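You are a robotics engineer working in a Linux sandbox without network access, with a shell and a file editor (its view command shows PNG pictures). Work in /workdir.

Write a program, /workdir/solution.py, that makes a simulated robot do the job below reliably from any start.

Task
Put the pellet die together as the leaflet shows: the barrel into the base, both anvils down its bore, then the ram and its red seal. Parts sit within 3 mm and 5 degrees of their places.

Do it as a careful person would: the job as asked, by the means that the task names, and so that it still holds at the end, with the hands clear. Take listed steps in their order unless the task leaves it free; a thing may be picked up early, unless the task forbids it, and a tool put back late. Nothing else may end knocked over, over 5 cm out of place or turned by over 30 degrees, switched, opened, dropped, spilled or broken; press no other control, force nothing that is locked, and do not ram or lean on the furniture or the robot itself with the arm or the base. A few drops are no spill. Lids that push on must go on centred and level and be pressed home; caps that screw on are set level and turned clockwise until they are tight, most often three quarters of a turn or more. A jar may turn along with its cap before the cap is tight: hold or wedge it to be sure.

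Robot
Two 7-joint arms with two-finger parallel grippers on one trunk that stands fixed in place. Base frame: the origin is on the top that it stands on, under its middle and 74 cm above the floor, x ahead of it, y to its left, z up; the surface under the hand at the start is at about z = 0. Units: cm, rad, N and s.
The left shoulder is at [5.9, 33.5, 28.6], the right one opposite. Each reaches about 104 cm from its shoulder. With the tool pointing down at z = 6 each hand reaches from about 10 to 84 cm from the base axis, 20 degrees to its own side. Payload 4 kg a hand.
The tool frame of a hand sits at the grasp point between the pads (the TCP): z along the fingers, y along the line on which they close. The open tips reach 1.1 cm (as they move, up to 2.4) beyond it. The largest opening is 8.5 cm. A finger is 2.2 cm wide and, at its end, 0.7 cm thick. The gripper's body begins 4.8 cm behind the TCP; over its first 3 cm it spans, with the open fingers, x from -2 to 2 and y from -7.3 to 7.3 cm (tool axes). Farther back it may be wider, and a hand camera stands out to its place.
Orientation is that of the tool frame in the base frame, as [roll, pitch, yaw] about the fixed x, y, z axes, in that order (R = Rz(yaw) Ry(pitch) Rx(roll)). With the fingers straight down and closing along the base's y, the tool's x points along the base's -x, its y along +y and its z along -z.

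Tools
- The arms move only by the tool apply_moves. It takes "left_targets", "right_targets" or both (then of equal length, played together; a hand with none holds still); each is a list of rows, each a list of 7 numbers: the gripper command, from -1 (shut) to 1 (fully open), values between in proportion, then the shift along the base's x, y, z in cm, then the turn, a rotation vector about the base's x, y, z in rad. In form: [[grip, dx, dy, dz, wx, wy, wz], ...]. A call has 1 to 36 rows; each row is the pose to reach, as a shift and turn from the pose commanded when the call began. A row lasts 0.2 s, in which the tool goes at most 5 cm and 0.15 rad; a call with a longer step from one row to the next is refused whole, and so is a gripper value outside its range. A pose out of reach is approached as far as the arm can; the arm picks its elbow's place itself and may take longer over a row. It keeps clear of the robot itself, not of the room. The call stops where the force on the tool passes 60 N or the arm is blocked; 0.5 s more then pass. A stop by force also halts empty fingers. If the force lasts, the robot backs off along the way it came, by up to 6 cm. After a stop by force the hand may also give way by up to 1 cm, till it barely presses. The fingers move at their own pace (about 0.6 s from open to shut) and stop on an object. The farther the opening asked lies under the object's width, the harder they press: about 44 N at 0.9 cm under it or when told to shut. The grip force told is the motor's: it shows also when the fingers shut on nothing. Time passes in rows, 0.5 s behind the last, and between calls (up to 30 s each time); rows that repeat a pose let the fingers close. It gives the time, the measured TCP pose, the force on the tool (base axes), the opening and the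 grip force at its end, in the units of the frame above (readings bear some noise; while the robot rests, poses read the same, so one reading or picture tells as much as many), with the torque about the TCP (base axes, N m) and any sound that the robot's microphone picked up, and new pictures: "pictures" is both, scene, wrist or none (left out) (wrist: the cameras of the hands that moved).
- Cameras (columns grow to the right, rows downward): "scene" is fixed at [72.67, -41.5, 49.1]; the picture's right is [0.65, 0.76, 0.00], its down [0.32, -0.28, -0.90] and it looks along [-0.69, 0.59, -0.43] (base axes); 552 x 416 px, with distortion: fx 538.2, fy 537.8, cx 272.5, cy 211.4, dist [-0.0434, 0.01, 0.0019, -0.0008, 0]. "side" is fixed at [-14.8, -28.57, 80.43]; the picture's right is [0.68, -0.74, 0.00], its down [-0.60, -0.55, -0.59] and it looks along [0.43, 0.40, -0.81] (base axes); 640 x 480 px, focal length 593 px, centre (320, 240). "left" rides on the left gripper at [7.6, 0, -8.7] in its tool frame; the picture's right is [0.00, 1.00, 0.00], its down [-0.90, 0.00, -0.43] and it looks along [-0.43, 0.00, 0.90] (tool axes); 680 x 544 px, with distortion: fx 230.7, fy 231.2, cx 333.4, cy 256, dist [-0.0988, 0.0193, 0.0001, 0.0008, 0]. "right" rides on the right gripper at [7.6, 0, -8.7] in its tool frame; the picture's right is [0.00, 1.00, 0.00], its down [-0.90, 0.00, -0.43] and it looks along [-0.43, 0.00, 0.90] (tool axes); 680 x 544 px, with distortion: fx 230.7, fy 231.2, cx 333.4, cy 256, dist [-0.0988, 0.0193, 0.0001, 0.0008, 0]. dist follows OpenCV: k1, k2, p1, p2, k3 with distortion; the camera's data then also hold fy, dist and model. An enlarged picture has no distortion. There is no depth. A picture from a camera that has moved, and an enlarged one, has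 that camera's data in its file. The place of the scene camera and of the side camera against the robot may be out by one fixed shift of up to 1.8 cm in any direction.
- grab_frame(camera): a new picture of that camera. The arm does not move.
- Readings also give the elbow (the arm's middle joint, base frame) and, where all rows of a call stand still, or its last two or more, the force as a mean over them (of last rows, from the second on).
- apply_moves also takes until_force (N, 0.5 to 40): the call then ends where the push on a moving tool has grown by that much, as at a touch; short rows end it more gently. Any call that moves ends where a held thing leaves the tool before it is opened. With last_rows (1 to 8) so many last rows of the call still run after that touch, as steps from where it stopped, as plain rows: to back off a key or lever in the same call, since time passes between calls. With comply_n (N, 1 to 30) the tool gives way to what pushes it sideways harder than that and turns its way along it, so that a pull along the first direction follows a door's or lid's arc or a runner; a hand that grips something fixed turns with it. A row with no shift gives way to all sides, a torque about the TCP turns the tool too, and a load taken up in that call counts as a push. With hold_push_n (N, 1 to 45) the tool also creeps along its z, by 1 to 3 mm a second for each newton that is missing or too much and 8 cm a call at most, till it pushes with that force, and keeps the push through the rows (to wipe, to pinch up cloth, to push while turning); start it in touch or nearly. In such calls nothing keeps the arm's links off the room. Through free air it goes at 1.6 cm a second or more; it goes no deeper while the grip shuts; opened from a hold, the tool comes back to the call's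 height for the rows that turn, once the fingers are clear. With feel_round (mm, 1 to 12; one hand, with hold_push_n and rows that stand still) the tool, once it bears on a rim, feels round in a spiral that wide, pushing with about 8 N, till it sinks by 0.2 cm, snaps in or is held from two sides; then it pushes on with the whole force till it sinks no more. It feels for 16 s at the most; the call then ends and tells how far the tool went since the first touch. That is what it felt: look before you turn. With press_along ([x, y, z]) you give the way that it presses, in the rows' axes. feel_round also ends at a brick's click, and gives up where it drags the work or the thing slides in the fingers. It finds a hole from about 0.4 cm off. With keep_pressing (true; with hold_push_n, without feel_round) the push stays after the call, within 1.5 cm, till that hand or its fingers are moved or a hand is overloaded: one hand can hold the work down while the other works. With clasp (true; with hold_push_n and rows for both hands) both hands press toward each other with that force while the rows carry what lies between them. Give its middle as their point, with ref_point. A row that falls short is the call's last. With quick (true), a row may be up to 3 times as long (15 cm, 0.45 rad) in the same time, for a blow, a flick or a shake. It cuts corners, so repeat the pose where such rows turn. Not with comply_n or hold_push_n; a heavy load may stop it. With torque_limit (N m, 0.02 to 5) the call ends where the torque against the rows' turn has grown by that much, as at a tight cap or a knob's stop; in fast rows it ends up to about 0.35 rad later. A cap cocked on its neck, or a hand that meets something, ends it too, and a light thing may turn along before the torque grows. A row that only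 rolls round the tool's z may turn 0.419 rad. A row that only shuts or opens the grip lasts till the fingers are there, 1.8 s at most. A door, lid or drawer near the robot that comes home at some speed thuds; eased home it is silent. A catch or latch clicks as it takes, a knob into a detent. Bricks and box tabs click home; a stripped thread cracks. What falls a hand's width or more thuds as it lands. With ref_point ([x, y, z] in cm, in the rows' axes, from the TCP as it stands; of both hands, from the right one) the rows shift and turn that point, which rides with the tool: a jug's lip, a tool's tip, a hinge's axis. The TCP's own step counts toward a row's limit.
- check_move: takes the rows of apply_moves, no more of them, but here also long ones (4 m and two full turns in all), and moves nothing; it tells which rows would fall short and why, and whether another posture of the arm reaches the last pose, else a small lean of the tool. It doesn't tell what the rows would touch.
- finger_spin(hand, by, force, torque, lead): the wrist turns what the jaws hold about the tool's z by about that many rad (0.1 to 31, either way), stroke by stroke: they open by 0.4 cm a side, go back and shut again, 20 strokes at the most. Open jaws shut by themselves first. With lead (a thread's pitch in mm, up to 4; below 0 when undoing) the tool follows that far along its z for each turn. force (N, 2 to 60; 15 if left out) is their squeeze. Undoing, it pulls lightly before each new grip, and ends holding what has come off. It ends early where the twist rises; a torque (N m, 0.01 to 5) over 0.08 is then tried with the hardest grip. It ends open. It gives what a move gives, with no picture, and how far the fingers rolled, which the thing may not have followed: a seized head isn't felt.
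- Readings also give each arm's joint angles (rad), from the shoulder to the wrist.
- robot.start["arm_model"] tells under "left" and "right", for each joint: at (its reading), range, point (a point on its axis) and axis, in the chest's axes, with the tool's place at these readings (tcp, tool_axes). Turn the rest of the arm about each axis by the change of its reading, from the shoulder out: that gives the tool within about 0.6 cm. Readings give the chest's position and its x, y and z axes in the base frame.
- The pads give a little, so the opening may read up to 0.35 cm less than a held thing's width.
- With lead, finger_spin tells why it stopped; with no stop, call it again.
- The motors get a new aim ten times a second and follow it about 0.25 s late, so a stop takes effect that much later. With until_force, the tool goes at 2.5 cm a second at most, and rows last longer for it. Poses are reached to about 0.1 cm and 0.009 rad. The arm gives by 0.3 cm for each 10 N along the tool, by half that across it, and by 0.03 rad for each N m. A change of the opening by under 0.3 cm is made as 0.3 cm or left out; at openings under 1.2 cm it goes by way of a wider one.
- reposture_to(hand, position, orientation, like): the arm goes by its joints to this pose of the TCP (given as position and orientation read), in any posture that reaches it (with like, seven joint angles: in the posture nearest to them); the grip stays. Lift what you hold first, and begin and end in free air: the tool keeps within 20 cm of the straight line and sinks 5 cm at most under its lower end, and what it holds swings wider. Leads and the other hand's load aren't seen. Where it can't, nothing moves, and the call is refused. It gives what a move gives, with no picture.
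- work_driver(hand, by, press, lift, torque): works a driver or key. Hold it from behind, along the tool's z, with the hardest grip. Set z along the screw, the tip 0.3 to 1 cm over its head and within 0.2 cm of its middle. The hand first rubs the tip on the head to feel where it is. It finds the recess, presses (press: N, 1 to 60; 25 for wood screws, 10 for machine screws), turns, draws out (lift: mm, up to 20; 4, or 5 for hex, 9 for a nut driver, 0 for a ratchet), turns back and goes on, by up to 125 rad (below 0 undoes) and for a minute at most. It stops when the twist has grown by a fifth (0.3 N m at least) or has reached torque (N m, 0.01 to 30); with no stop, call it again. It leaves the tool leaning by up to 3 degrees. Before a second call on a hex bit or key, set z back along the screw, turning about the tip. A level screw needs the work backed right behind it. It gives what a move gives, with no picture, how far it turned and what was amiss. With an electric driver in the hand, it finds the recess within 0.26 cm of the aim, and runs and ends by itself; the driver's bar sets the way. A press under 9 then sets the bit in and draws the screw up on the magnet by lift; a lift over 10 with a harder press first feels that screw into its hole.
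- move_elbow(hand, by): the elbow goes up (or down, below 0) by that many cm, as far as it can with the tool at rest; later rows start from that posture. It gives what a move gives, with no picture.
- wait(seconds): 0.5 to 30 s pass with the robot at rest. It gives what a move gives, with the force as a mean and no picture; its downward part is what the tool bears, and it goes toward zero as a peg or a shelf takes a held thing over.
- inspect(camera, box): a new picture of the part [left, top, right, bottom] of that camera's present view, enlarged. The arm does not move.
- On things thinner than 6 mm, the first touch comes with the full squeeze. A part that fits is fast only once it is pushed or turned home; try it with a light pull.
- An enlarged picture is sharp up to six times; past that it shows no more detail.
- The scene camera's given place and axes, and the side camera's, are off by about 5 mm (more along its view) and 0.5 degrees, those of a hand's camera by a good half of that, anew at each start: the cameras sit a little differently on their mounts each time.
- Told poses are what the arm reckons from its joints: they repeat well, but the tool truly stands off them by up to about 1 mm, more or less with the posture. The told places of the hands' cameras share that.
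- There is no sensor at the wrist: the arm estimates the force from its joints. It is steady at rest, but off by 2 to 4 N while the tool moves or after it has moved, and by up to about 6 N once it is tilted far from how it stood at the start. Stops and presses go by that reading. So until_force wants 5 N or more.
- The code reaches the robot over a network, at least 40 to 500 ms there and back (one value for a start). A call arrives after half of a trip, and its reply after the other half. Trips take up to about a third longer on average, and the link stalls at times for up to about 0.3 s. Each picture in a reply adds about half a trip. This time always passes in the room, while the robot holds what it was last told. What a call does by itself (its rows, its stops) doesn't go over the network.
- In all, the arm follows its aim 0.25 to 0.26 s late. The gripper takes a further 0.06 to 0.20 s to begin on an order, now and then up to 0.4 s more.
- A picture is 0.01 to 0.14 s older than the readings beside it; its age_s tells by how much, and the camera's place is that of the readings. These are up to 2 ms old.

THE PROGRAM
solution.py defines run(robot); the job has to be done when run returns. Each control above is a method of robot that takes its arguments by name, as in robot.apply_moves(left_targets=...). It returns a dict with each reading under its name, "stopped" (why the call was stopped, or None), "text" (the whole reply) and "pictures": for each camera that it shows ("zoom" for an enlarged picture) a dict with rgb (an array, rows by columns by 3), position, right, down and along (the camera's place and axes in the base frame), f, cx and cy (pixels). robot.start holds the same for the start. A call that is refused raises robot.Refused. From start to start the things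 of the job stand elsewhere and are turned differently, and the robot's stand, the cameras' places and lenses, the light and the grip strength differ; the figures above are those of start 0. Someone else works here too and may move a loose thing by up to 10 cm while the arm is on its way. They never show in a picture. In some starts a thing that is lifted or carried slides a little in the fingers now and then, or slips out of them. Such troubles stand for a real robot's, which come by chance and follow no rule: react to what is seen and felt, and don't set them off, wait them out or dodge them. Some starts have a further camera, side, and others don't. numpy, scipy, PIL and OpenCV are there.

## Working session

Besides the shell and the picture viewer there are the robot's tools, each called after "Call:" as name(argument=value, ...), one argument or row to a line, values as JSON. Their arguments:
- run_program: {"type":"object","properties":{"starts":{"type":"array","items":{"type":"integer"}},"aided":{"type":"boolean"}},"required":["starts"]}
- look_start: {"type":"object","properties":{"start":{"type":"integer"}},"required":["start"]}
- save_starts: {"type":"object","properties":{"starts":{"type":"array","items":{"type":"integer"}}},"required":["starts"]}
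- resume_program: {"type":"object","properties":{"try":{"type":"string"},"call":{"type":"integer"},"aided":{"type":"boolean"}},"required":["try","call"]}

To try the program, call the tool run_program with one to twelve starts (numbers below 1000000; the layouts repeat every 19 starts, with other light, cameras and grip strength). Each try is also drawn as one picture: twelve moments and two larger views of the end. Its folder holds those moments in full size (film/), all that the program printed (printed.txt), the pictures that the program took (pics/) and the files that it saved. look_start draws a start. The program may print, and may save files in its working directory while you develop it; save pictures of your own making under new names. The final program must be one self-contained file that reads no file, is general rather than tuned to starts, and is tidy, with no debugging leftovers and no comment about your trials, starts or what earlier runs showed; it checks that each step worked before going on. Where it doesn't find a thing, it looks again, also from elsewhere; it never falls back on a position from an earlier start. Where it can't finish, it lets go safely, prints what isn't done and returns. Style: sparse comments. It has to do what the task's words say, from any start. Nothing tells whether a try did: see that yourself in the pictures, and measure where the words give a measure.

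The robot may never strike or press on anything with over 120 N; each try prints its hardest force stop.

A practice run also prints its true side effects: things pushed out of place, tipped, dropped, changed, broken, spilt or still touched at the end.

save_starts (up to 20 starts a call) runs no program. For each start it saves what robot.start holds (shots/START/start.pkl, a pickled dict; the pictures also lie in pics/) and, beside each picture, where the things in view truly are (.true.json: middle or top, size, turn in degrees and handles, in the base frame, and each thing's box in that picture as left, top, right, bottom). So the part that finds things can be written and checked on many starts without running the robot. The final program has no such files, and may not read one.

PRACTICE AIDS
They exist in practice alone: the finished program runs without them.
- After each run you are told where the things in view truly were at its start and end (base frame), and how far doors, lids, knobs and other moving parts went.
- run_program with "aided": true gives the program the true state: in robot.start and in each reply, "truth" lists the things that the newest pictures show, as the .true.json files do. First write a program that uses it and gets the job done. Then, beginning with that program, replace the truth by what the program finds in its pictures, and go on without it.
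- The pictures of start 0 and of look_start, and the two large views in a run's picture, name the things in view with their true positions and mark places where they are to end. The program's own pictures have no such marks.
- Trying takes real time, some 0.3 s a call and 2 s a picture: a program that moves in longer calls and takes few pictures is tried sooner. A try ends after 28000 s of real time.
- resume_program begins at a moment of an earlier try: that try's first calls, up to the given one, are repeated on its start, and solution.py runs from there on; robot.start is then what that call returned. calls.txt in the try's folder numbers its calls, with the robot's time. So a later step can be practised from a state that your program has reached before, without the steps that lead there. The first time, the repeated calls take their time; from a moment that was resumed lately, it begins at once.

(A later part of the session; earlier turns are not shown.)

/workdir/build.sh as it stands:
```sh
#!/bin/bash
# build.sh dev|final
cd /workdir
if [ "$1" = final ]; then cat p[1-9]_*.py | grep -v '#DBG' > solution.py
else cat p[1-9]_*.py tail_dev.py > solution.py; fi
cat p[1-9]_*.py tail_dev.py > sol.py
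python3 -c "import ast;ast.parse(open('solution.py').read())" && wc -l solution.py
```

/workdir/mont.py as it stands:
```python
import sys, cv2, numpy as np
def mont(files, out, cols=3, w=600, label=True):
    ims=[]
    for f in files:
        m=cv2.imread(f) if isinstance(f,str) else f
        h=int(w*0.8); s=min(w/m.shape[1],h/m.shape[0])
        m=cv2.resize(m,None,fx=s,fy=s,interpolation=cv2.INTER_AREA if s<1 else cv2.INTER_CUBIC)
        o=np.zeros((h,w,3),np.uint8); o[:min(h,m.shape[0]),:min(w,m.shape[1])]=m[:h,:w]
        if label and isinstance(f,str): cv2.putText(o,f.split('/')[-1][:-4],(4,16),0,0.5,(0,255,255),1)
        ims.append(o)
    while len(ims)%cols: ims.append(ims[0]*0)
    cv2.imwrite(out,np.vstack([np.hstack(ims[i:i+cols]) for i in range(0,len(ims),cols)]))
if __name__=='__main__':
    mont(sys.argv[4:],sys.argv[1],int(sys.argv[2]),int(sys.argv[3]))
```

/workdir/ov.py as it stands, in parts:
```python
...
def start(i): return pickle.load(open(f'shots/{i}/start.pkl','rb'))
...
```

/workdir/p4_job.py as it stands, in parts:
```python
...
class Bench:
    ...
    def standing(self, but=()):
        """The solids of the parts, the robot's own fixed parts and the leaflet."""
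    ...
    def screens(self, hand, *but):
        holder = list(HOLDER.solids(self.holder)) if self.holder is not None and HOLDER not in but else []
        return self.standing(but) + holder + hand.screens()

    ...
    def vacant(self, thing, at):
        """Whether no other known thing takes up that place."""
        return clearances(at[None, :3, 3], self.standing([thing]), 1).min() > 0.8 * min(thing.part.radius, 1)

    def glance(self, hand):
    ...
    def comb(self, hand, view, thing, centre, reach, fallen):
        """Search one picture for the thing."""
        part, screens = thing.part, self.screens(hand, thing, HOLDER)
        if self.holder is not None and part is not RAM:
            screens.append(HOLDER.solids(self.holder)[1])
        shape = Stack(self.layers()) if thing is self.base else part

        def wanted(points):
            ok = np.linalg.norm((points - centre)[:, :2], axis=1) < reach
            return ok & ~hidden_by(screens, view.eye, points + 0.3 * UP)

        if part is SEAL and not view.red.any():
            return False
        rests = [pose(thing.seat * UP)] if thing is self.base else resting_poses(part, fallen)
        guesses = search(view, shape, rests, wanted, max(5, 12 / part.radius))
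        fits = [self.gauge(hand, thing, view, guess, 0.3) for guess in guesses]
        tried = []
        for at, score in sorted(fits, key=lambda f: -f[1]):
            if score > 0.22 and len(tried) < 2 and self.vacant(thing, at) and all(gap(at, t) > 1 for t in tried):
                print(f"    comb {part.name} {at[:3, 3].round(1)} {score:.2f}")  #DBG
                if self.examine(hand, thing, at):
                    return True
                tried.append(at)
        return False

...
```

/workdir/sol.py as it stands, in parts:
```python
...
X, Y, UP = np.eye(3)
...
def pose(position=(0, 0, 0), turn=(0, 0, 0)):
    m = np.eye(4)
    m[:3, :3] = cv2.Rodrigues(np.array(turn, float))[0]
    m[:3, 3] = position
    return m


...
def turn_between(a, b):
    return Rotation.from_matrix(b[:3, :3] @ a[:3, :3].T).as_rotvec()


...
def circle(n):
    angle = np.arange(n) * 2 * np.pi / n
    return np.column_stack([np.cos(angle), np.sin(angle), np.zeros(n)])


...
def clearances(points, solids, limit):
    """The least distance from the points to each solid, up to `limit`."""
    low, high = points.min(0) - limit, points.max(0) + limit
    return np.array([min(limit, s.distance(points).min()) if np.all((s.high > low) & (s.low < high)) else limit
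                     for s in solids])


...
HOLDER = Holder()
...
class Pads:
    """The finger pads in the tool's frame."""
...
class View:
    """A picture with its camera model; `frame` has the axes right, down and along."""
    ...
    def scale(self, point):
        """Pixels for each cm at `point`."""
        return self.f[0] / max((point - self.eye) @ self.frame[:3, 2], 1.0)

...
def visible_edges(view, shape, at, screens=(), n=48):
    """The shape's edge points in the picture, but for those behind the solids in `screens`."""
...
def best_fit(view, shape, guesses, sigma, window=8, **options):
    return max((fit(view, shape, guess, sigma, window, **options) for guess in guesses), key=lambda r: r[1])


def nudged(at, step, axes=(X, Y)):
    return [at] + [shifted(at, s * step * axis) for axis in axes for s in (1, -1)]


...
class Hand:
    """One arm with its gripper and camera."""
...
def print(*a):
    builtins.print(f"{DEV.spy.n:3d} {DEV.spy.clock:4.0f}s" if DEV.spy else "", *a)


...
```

View /workdir/v/a.jpg

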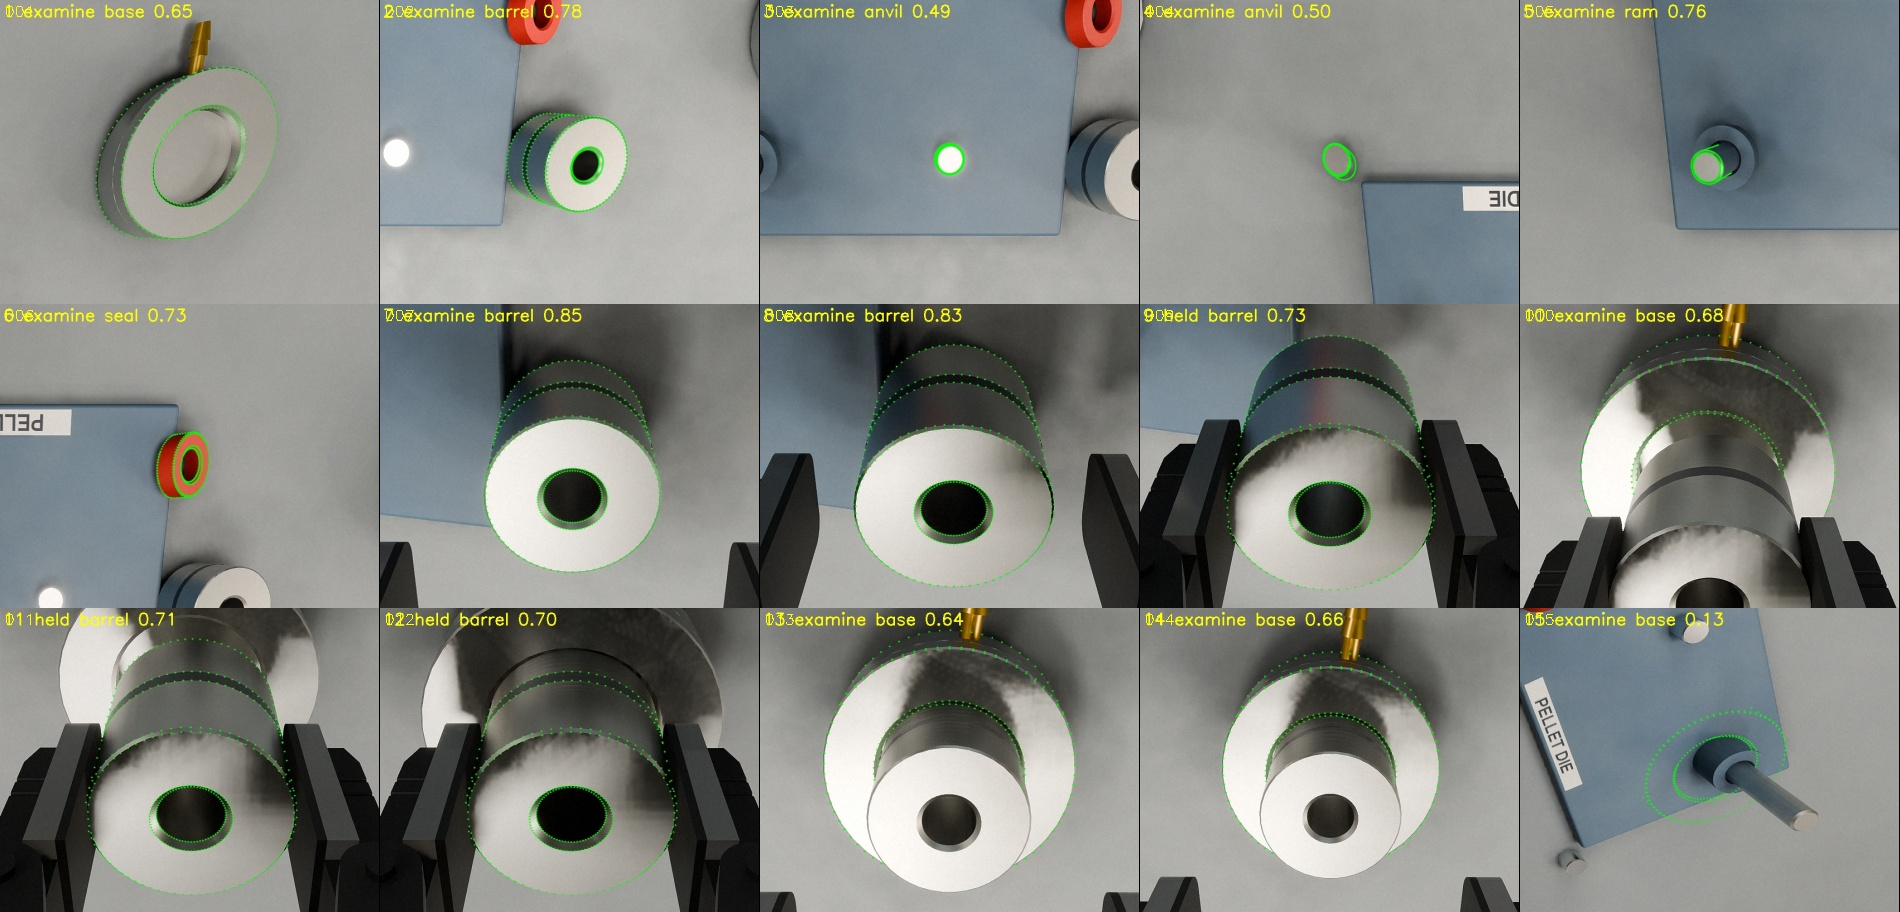

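```bash
cd /workdir; python3 - <<'E'
s=open('p4_job.py').read()
s=s.replace('''        return clearances(at[None, :3, 3], self.standing([thing]), 1).min() > 0.8 * min(thing.part.radius, 1)
''','''        others = self.standing([thing] + self.pieces * (thing is self.base))
        return clearances(at[None, :3, 3], others, 1).min() > 0.8 * min(thing.part.radius, 1)
''')
s=s.replace('''        part, screens = thing.part, self.screens(hand, thing, HOLDER)
''','''        part, screens = thing.part, self.screens(hand, thing, HOLDER, *self.pieces * (thing is self.base))
''')
open('p4_job.py','w').write(s)
E
./build.sh dev
```

```text
1628 solution.py
```

Call:
run_program(
  starts=[0],
  aided=true,
)

```text
start 0: the program ran to its end; ended at 584 s after 410 calls; force stops 0; side effects: none; picture: runs/011_start0/film.png
truly, at the start (base frame, cm): die base middle [15.8, 12.7, 1.2], turned 96.0 degrees; die barrel middle [22.7, 0.6, 2.4], turned -104.0 degrees; die anvil middle [22.4, -7.3, 1.3], turned -128.0 degrees; die anvil middle [13.2, -20.5, 0.5], turned 96.0 degrees; die ram middle [22.5, -16.6, 3.7], turned -90.0 degrees; ram seal middle [16.5, -1.2, 1.2], turned -69.0 degrees; pellet die leaflet middle [45.7, 10.4, 13.3], turned -92.0 degrees; die parts holder middle [20.0, -10.6, 1.2], turned -90.0 degrees; lens wipe box middle [64.0, -36.0, 3.5], turned -97.0 degrees
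truly, at the end (base frame, cm): die base middle [15.8, 12.7, 1.2], turned 96.0 degrees; die barrel middle [16.8, 12.8, 3.6], turned -89.0 degrees; die anvil middle [16.8, 12.8, 2.1], turned -102.0 degrees; die anvil middle [10.3, -25.9, 0.5], turned 95.0 degrees; die ram middle [22.5, -16.6, 3.7], turned -90.0 degrees; ram seal middle [16.5, -1.2, 1.2], turned -70.0 degrees
0.1,-92) 6.0
362  509s    [82] examine anvil l 0.06 [15.19 -7.36  1.45] tilt 90.0 76px/cm  ERR [ 4.89 18.54  0.95] t0
363  509s    [83] examine anvil l 0.06 [15.25 -7.31  1.45] tilt 89.9 76px/cm  ERR [ 4.95 18.59  0.95] t0
363  509s Trying the anvil again: it isn't where it was.
368  520s    holder (20.1,-10.8,-90) 0.70 leaflet (45.9,10.1,-92) 6.0
369  520s     comb anvil [14.8 -7.4  1.5] 0.71
370  520s    [84] examine anvil l 0.59 [14.77 -7.37  1.45] tilt 89.6 46px/cm  ERR [ 4.47 18.53  0.95] t0
371  520s   pick anvil with left cost 9.3 tilt 0.71 lean 0.85 twist 0.9 at [14.8 -7.4  1.5]
375  530s   calibrate left 0.77 [ 0.38  0.17 -0.48]
376  530s    holder (20.3,-10.7,-90) 0.74 leaflet (45.9,10.1,-92) 6.0
377  530s    [85] examine anvil l 0.07 [15.17 -7.55  1.45] tilt 89.6 75px/cm  ERR [ 4.87 18.35  0.95] t0
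378  530s    [86] examine anvil l 0.07 [15.23 -7.3   1.45] tilt 89.6 76px/cm  ERR [ 4.93 18.6   0.95] t0
378  530s Trying the anvil again: it isn't where it was.
383  540s    holder (20.1,-10.7,-90) 0.69 leaflet (45.9,10.1,-92) 6.0
384  540s     comb anvil [14.8 -7.3  1.5] 0.68
385  540s    [87] examine anvil l 0.59 [14.79 -7.34  1.45] tilt 89.8 47px/cm  ERR [ 4.49 18.56  0.95] t0
386  540s   pick anvil with left cost 9.3 tilt 0.72 lean 0.85 twist 0.9 at [14.8 -7.3  1.4]
390  550s   calibrate left 0.78 [ 0.38  0.17 -0.48]
391  550s    holder (20.3,-10.7,-90) 0.74 leaflet (45.9,10.1,-92) 6.0
392  550s    [88] examine anvil l 0.06 [15.11 -7.16  1.45] tilt 89.9 75px/cm  ERR [ 4.81 18.74  0.95] t0
393  550s    [89] examine anvil l 0.07 [15.12 -7.76  1.45] tilt 89.8 75px/cm  ERR [ 4.82 18.14  0.95] t0
393  550s Trying the anvil again: it isn't where it was.
398  560s    holder (20.1,-10.8,-90) 0.69 leaflet (45.9,10.1,-92) 6.0
399  560s     comb anvil [14.8 -7.3  1.5] 0.71
400  560s    [90] examine anvil l 0.59 [14.79 -7.36  1.45] tilt 89.9 46px/cm  ERR [ 4.49 18.54  0.95] t0
401  560s   pick anvil with left cost 9.3 tilt 0.72 lean 0.85 twist 0.9 at [14.8 -7.4  1.4]
405  571s   calibrate left 0.74 [ 0.38  0.17 -0.48]
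406  571s    holder (20.3,-10.7,-90) 0.72 leaflet (45.9,10.1,-92) 6.0
407  571s    [91] examine anvil l 0.07 [15.14 -7.57  1.45] tilt 89.9 76px/cm  ERR [ 4.84 18.33  0.95] t0
408  571s    [92] examine anvil l 0.07 [15.2  -7.42  1.45] tilt 89.9 76px/cm  ERR [ 4.9  18.48  0.95] t0
408  571s Trying the anvil again: it isn't where it was.
408  571s Stopped, as too many attempts failed. Not in place: anvil, ram, seal.
410  584s real 785 s, cpu 96 s
```

```bash
cd /workdir; sed -n 34,100p runs/011_start0/printed.txt | cut -c1-190; python3 mont.py v/a.jpg 5 380 $(ls runs/011_start0/dbg/0*.jpg | sed -n 13,32p)
```

```text
 52   75s The barrel is in place.
 53   75s   pick anvil with right cost 1.5 tilt 0.00 lean 0.00 twist 2.1 at [22.1 -7.3  1.3]
 57   83s   calibrate right 0.77 [-0.09  0.04  0.1 ]
 58   83s    holder (19.9,-10.6,-90) 0.66 leaflet (45.9,10.1,-92) 6.0
 59   83s    [15] examine anvil r 0.64 [22.3  -7.32  1.31] tilt 0.0 76px/cm  ERR [-0.1  -0.02  0.01] t0
 61   88s    [16] examine anvil r 0.71 [22.32 -7.29  1.31] tilt 0.0 97px/cm  ERR [-0.08  0.01  0.01] t0
 65   93s    [17] held anvil r 0.59 [22.31 -7.25  4.34] tilt 0.2 103px/cm slid [ 0.07  0.   -0.01] 0.0  ERR [-0.09 -0.05  0.04] t0
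 70   99s    [18] examine base r 0.60 [16.7  12.74  1.24] tilt 0.0 56px/cm  ERR [-0.09 -0.06  0.04] t0
 71   99s    [19] held anvil r 0.61 [16.58 12.68  7.71] tilt 0.0 103px/cm slid [ 0.   -0.    0.01] 0.2  ERR [-0.12 -0.02  0.01] t1
 73  104s   lower: None [-0.2  0.8  0. ]
 74  104s    [20] held anvil r 0.59 [16.73 12.74  5.66] tilt 0.3 103px/cm slid [-0.  0.  0.] 0.2  ERR [-0.07 -0.06  0.06] t1
 74  104s   short -0.03 of entry 0.46
 77  108s    [21] examine base r 0.60 [16.71 12.72  1.23] tilt 0.0 56px/cm  ERR [-0.09 -0.08  0.03] t0
 78  108s    [22] on_axis anvil r 0.26 [16.71 12.72  5.5 ] tilt 0.1 73px/cm  ERR [-0.09 -0.08  3.4 ] t0
 78  108s The anvil is in place.
 83  123s   pick anvil with left cost 2.7 tilt 0.15 lean 0.15 twist 1.9 at [ 12.8 -20.6   0.5]
 86  134s   calibrate left 0.72 [ 0.37  0.17 -0.5 ]
 87  134s    holder (20.3,-10.5,-90) 0.72 leaflet (45.9,10.1,-92) 6.0
 88  134s    [23] examine ram l 0.09 [ 22.1  -16.75   3.7 ] tilt 0.0 68px/cm  ERR [-0.4  -0.15 -0.  ] t0
 88  134s   review: ram not at its place
 89  134s    holder (20.3,-10.5,-90) 0.70 leaflet (45.9,10.1,-92) 6.0
 89  134s     comb ram [ 22.8 -16.5   3.7] 0.53
 90  134s    [24] examine ram l 0.66 [ 22.8  -16.53   3.73] tilt 0.0 69px/cm  ERR [0.3  0.07 0.03] t0
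 91  134s    [25] examine anvil l 0.11 [ 12.9  -20.79   0.5 ] tilt 0.0 76px/cm  ERR [-0.3  -0.29  0.  ] t0
 92  134s    [26] examine anvil l 0.59 [ 13.43 -20.49   0.51] tilt 0.0 77px/cm  ERR [0.23 0.01 0.01] t0
 94  140s    [27] examine anvil l 0.02 [ 13.57 -20.47   0.5 ] tilt 0.0 95px/cm  ERR [ 3.27  5.43 -0.  ] t0
 95  140s    [28] examine anvil l 0.02 [ 13.91 -20.41   0.5 ] tilt 0.0 96px/cm  ERR [ 3.61  5.49 -0.  ] t0
 95  140s Trying the anvil again: it isn't where it was.
100  152s    holder (20.1,-10.9,-90) 0.66 leaflet (45.9,10.1,-92) 6.0
101  152s     comb anvil [14.7 -9.   1.5] 0.69
102  152s    [29] examine anvil l 0.56 [14.74 -8.95  1.46] tilt 88.1 42px/cm  ERR [ 4.44 16.95  0.96] t0
103  152s   pick anvil with left cost 10.9 tilt 0.69 lean 0.85 twist 1.0 at [14.7 -8.9  1.5]
107  162s   calibrate left 0.73 [ 0.36  0.17 -0.48]
108  162s    holder (20.3,-10.7,-90) 0.70 leaflet (45.9,10.1,-92) 6.0
109  162s    [30] examine seal l 0.00 [14.36 -0.04  1.21] tilt 40.0 68px/cm  ERR [-2.14  1.16  0.01] t37
109  162s   review: seal not at its place
110  162s    holder (20.3,-10.7,-90) 0.71 leaflet (45.9,10.1,-92) 6.0
110  162s     comb seal [17.1 -1.4  1.2] 0.65
111  162s    [31] examine seal l 0.47 [16.87 -1.29  1.19] tilt 37.2 77px/cm  ERR [ 0.37 -0.09 -0.01] t37
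112  162s    [32] examine anvil l 0.05 [14.41 -8.95  1.47] tilt 88.2 73px/cm  ERR [ 4.11 16.95  0.97] t0
113  162s    [33] examine anvil l 0.07 [15.12 -8.91  1.47] tilt 88.1 75px/cm  ERR [ 4.82 16.99  0.97] t0
113  162s Trying the anvil again: it isn't where it was.
118  176s    holder (20.1,-10.8,-90) 0.68 leaflet (45.9,10.1,-92) 6.0
119  176s     comb anvil [14.8 -7.4  1.5] 0.72
120  176s    [34] examine anvil l 0.58 [14.79 -7.4   1.45] tilt 90.0 46px/cm  ERR [ 4.49 18.5   0.95] t0
121  176s   pick anvil with left cost 9.6 tilt 0.72 lean 0.85 twist 0.9 at [14.8 -7.4  1.4]
125  187s   calibrate left 0.78 [ 0.38  0.17 -0.48]
126  187s    holder (20.3,-10.7,-90) 0.71 leaflet (45.9,10.1,-92) 6.0
127  187s    [35] examine anvil l 0.06 [15.17 -7.42  1.45] tilt 89.9 76px/cm  ERR [ 4.87 18.48  0.95] t0
128  187s    [36] examine anvil l 0.06 [15.12 -6.99  1.45] tilt 89.9 76px/cm  ERR [ 4.82 18.91  0.95] t0
128  187s Trying the anvil again: it isn't where it was.
133  197s    holder (20.1,-10.7,-90) 0.70 leaflet (45.9,10.1,-92) 6.0
134  197s     comb anvil [14.8 -7.3  1.5] 0.69
135  197s    [37] examine anvil l 0.59 [14.79 -7.35  1.45] tilt 89.8 47px/cm  ERR [ 4.49 18.55  0.95] t0
136  197s   pick anvil with left cost 9.5 tilt 0.72 lean 0.85 twist 0.9 at [14.8 -7.3  1.4]
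140  207s   calibrate left 0.77 [ 0.38  0.17 -0.48]
141  207s    holder (20.3,-10.7,-90) 0.73 leaflet (45.9,10.1,-92) 6.0
142  207s    [38] examine anvil l 0.06 [15.09 -7.37  1.45] tilt 89.8 76px/cm  ERR [ 4.79 18.53  0.95] t0
143  207s    [39] examine anvil l 0.06 [15.08 -7.36  1.45] tilt 89.8 76px/cm  ERR [ 4.78 18.54  0.95] t0
143  207s Trying the anvil again: it isn't where it was.
148  217s    holder (20.1,-10.7,-90) 0.69 leaflet (45.9,10.1,-92) 6.0
149  217s     comb anvil [ 14.8 -11.2   1.5] 0.68
150  217s    [40] examine anvil l 0.51 [ 14.8  -11.34   0.65] tilt 89.7 46px/cm  ERR [ 4.5  14.56  0.15] t0
150  217s Trying the anvil again: no grip reaches it.
153  222s    holder (20.1,-10.8,-90) 0.66 leaflet (45.9,10.1,-92) 6.0
154  222s     comb anvil [14.8 -7.4  1.5] 0.68
155  222s    [41] examine anvil l 0.59 [14.78 -7.42  1.45] tilt 89.9 45px/cm  ERR [ 4.48 18.48  0.95] t0
```

View /workdir/v/a.jpg

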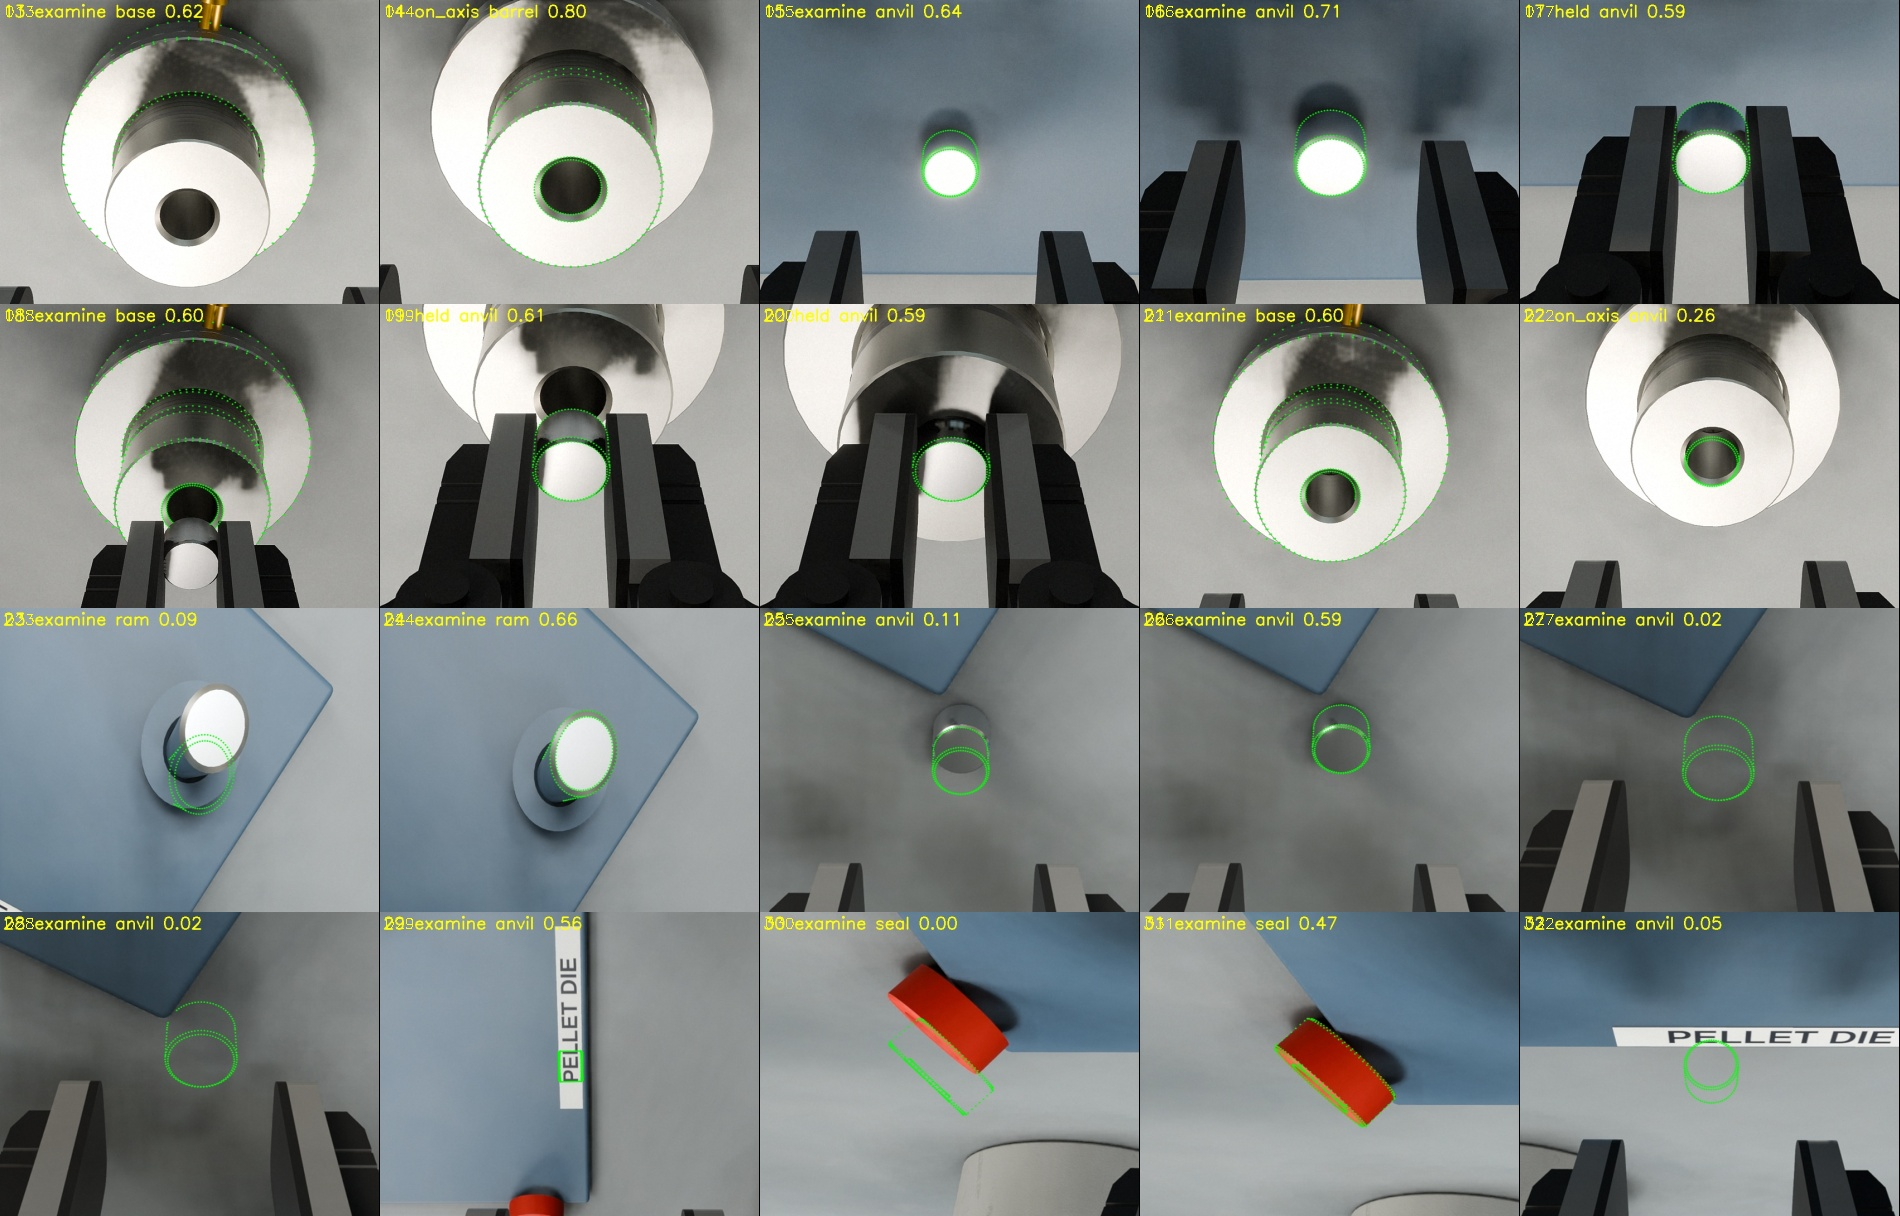

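```bash
cd /workdir; cat > lg.py <<'E'
import json,cv2,numpy as np,pickle,glob
import sol
def pic(run,name):
    j=json.load(open(f'{run}/pics/{name}.json')); p={k:(np.array(v) if isinstance(v,list) else v) for k,v in j.items()}
    p['rgb']=cv2.imread(f'{run}/pics/{name}.png')[:,:,::-1].copy(); return p
def dev(run): return pickle.load(open(f'{run}/dev.pkl','rb'))
def note_view(n):
    p=dict(n['picture']); p['rgb']=cv2.imdecode(p['rgb'],1); return sol.View(p,n['frame'])
def draw(view,shape,at,screens=(),text=''):
    m=view.rgb[:,:,::-1].copy()
    for u in sol.visible_edges(view,shape,at,screens,72)[1]: cv2.circle(m,(int(u[0]*16),int(u[1]*16)),14,(0,255,0),-1,cv2.LINE_AA,4)
    cv2.putText(m,text,(5,30),0,1,(0,255,255),2); return m
E
ls runs/011_start0/pics | grep png | head -30 | tr '\n' ' '; cat runs/011_start0/pics/003_zoom.json; grep calibrate runs/011_start0/printed.txt | head -5
cat > t9.py <<'E'
from sol import *
import lg,mont,ov
run='runs/011_start0'; D=lg.dev(run)
class R: start=ov.start(0); Refused=Exception
ims=[]
for name,side in (('003','left'),('086','left'),('008','right'),('057','right')):
    h=Hand(R,side); p=lg.pic(run,name+'_zoom'); v=View(p,h.told_mount)
    for sig in (.3,1):
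      for rs in (.004,):
        at,sc=best_fit(v,Pads(3.03),nudged(np.eye(4),.25,(X,Y,UP)),[sig]*3+[rs]*3,0.25*v.scale(np.zeros(3)),prior=np.eye(4))
        print(name,side,sig,round(sc,2),(np.linalg.inv(at)@v.frame-v.frame)[:3,3],turn_between(np.eye(4),at)*100,[r[3][side+'_opening'] for r in D['log'][int(name)-2:int(name)-1]])
    ims.append(lg.draw(v,Pads(3.03),at,(),name))
mont.mont(ims,'v/a.jpg',2,900)
E
python3 t9.py
```

```text
000_left.png 000_right.png 000_scene.png 000_side.png 003_zoom.png 006_left.png 009_zoom.png 012_right.png 021_right.png 022_zoom.png 023_zoom.png 025_zoom.png 026_zoom.png 027_zoom.png 028_zoom.png 029_zoom.png 037_zoom.png 040_right.png 041_zoom.png 043_zoom.png 048_zoom.png 055_zoom.png 056_zoom.png 060_zoom.png 063_zoom.png 064_zoom.png 071_zoom.png 072_right.png 073_zoom.png 075_zoom.png {"position": [34.91, 17.52, 45.65], "right": [-0.0, 1.0, 0.0007], "down": [0.9027, -0.0002, 0.4304], "along": [0.4304, 0.0006, -0.9027], "f": 1354.3, "cx": 339.9, "cy": -62.9, "age_s": 0.027}  3    3s   calibrate left 0.71 [ 0.34  0.17 -0.47]
  8   10s   calibrate right 0.72 [-0.03  0.05 -0.07]
 30   46s   calibrate right 0.66 [-0.03  0.05 -0.07]
 57   83s   calibrate right 0.77 [-0.09  0.04  0.1 ]
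 86  134s   calibrate left 0.72 [ 0.37  0.17 -0.5 ]
 003 left 0.3 0.71 [ 0.34  0.17 -0.48] [-0.12 -0.04  0.12] [2.96]
 003 left 1 0.7 [ 0.35  0.17 -0.48] [-0.13 -0.01  0.1 ] [2.96]
 086 left 0.3 0.09 [ 0.1  -0.22  0.03] [ 0. -0.  0.] [2.96]
 086 left 1 0.12 [ 0.11 -0.31  0.03] [ 0.01  0.   -0.  ] [2.96]Traceback (most recent call last):
  File "/workdir/t9.py", line 7, in <module>
    h=Hand(R,side); p=lg.pic(run,name+'_zoom'); v=View(p,h.told_mount)
                      ~~~~~~^^^^^^^^^^^^^^^^^^
  File "/workdir/lg.py", line 4, in pic
    j=json.load(open(f'{run}/pics/{name}.json')); p={k:(np.array(v) if isinstance(v,list) else v) for k,v in j.items()}
                ~~~~^^^^^^^^^^^^^^^^^^^^^^^^^^^
FileNotFoundError: [Errno 2] No such file or directory: 'runs/011_start0/pics/008_zoom.json'
```

View /workdir/v/a.jpg

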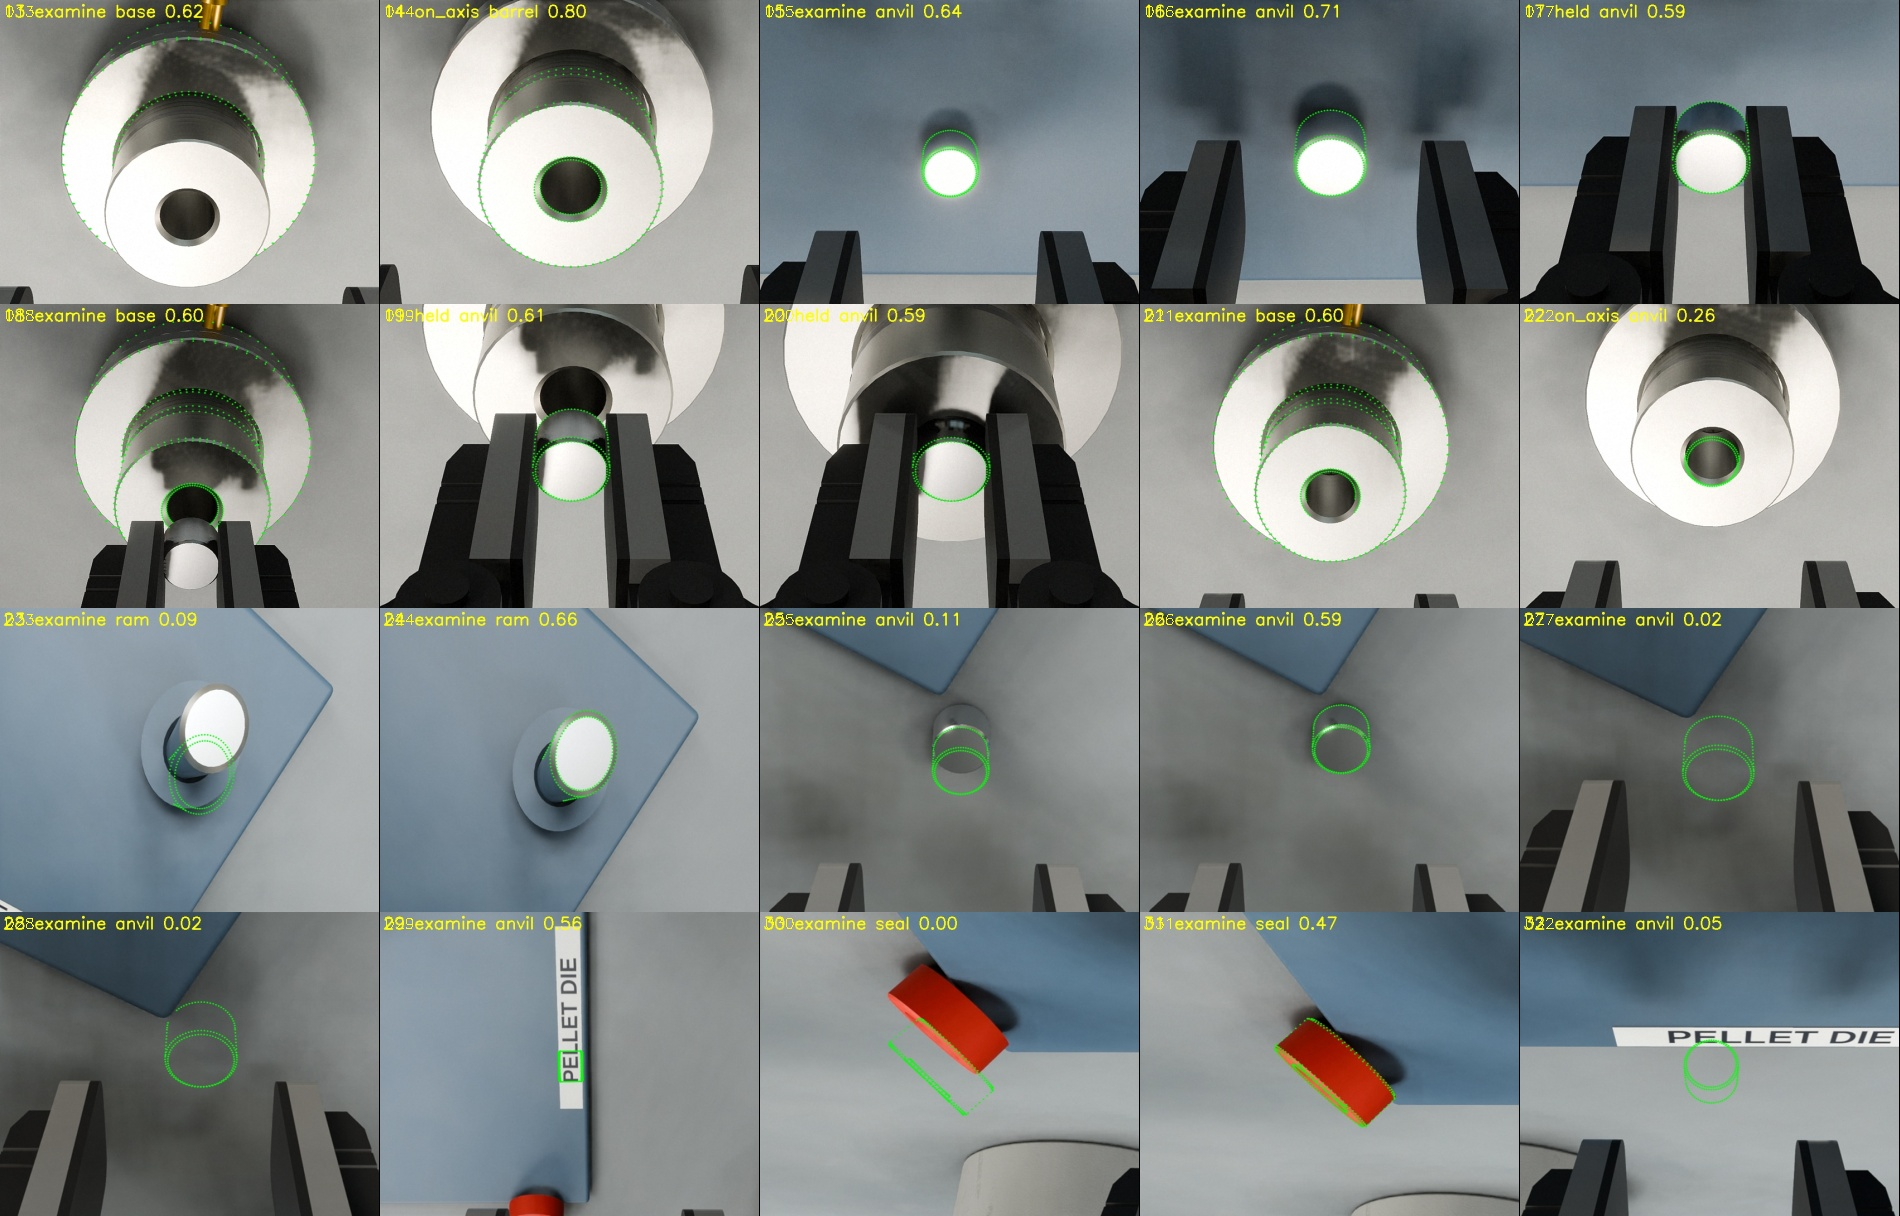

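```bash
cd /workdir; cat >> lg.py <<'E'
def files(run):
    D=dev(run); fs=sorted((f.split('/')[-1][:-4] for f in glob.glob(f'{run}/pics/*.png') if '/000_' not in f),key=lambda s:int(s.split('_')[0]))
    ns=[n for n,name,kw,r in D['log'] if name in ('inspect','grab_frame')]
    return dict(zip(ns,fs))
E
cat > t9.py <<'E'
from sol import *
import lg,mont,ov
ims=[]
for run,lst in (('runs/011_start0',((3,'left'),(86,'left'),(8,'right'),(57,'right'))),('runs/010_start0',((3,'left'),(8,'right')))):
  D=lg.dev(run); F=lg.files(run)
  class R: start=ov.start(0); Refused=Exception
  for n,side in lst:
    h=Hand(R,side); p=lg.pic(run,F[n]); v=View(p,h.told_mount)
    res=[]
    for d in np.arange(-.9,.91,.15):
        g=pose(d*h.told_mount[:3,2])
        at,sc=best_fit(v,Pads(3.03),nudged(g,.2,h.told_mount[:3,:2].T),[.5]*3+[.004]*3,0.15*v.scale(np.zeros(3)),prior=np.eye(4))
        res.append((round(sc,2),tuple((np.linalg.inv(at)@v.frame-v.frame)[:3,3].round(2).tolist()),at))
    res.sort(key=lambda r:-r[0]); print(n,side,[r[:2] for r in res][::3]); at=res[0][2]
    ims.append(lg.draw(v,Pads(3.03),at,(),str(n)))
mont.mont(ims,'v/a.jpg',3,660)
E
python3 t9.py
```

```text
 3 left [(0.71, (0.35, 0.17, -0.48)), (0.71, (0.35, 0.17, -0.48)), (0.71, (0.35, 0.17, -0.48)), (0.35, (0.08, 0.24, -0.04)), (0.34, (0.09, 0.23, -0.07))]
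 86 left [(0.7, (0.36, 0.17, -0.5)), (0.7, (0.36, 0.17, -0.5)), (0.7, (0.36, 0.17, -0.5)), (0.35, (0.12, 0.24, -0.14)), (0.3, (0.05, 0.08, -0.04))]
 8 right [(0.72, (-0.03, 0.05, -0.07)), (0.72, (-0.03, 0.05, -0.07)), (0.72, (-0.03, 0.05, -0.07)), (0.72, (-0.03, 0.05, -0.07)), (0.72, (-0.03, 0.05, -0.07))]
 57 right [(0.77, (-0.09, 0.04, 0.1)), (0.77, (-0.09, 0.04, 0.1)), (0.77, (-0.09, 0.04, 0.1)), (0.77, (-0.09, 0.04, 0.1)), (0.77, (-0.09, 0.04, 0.1))]
 3 left [(0.61, (0.16, 0.18, -0.16)), (0.61, (0.15, 0.17, -0.24)), (0.61, (0.16, 0.18, -0.16)), (0.61, (0.15, 0.17, -0.24)), (0.59, (0.16, 0.17, -0.18))]
 8 right [(0.86, (-0.16, 0.04, 0.18)), (0.85, (-0.16, 0.04, 0.18)), (0.85, (-0.16, 0.04, 0.18)), (0.85, (-0.16, 0.04, 0.18)), (0.85, (-0.16, 0.04, 0.18))]
```

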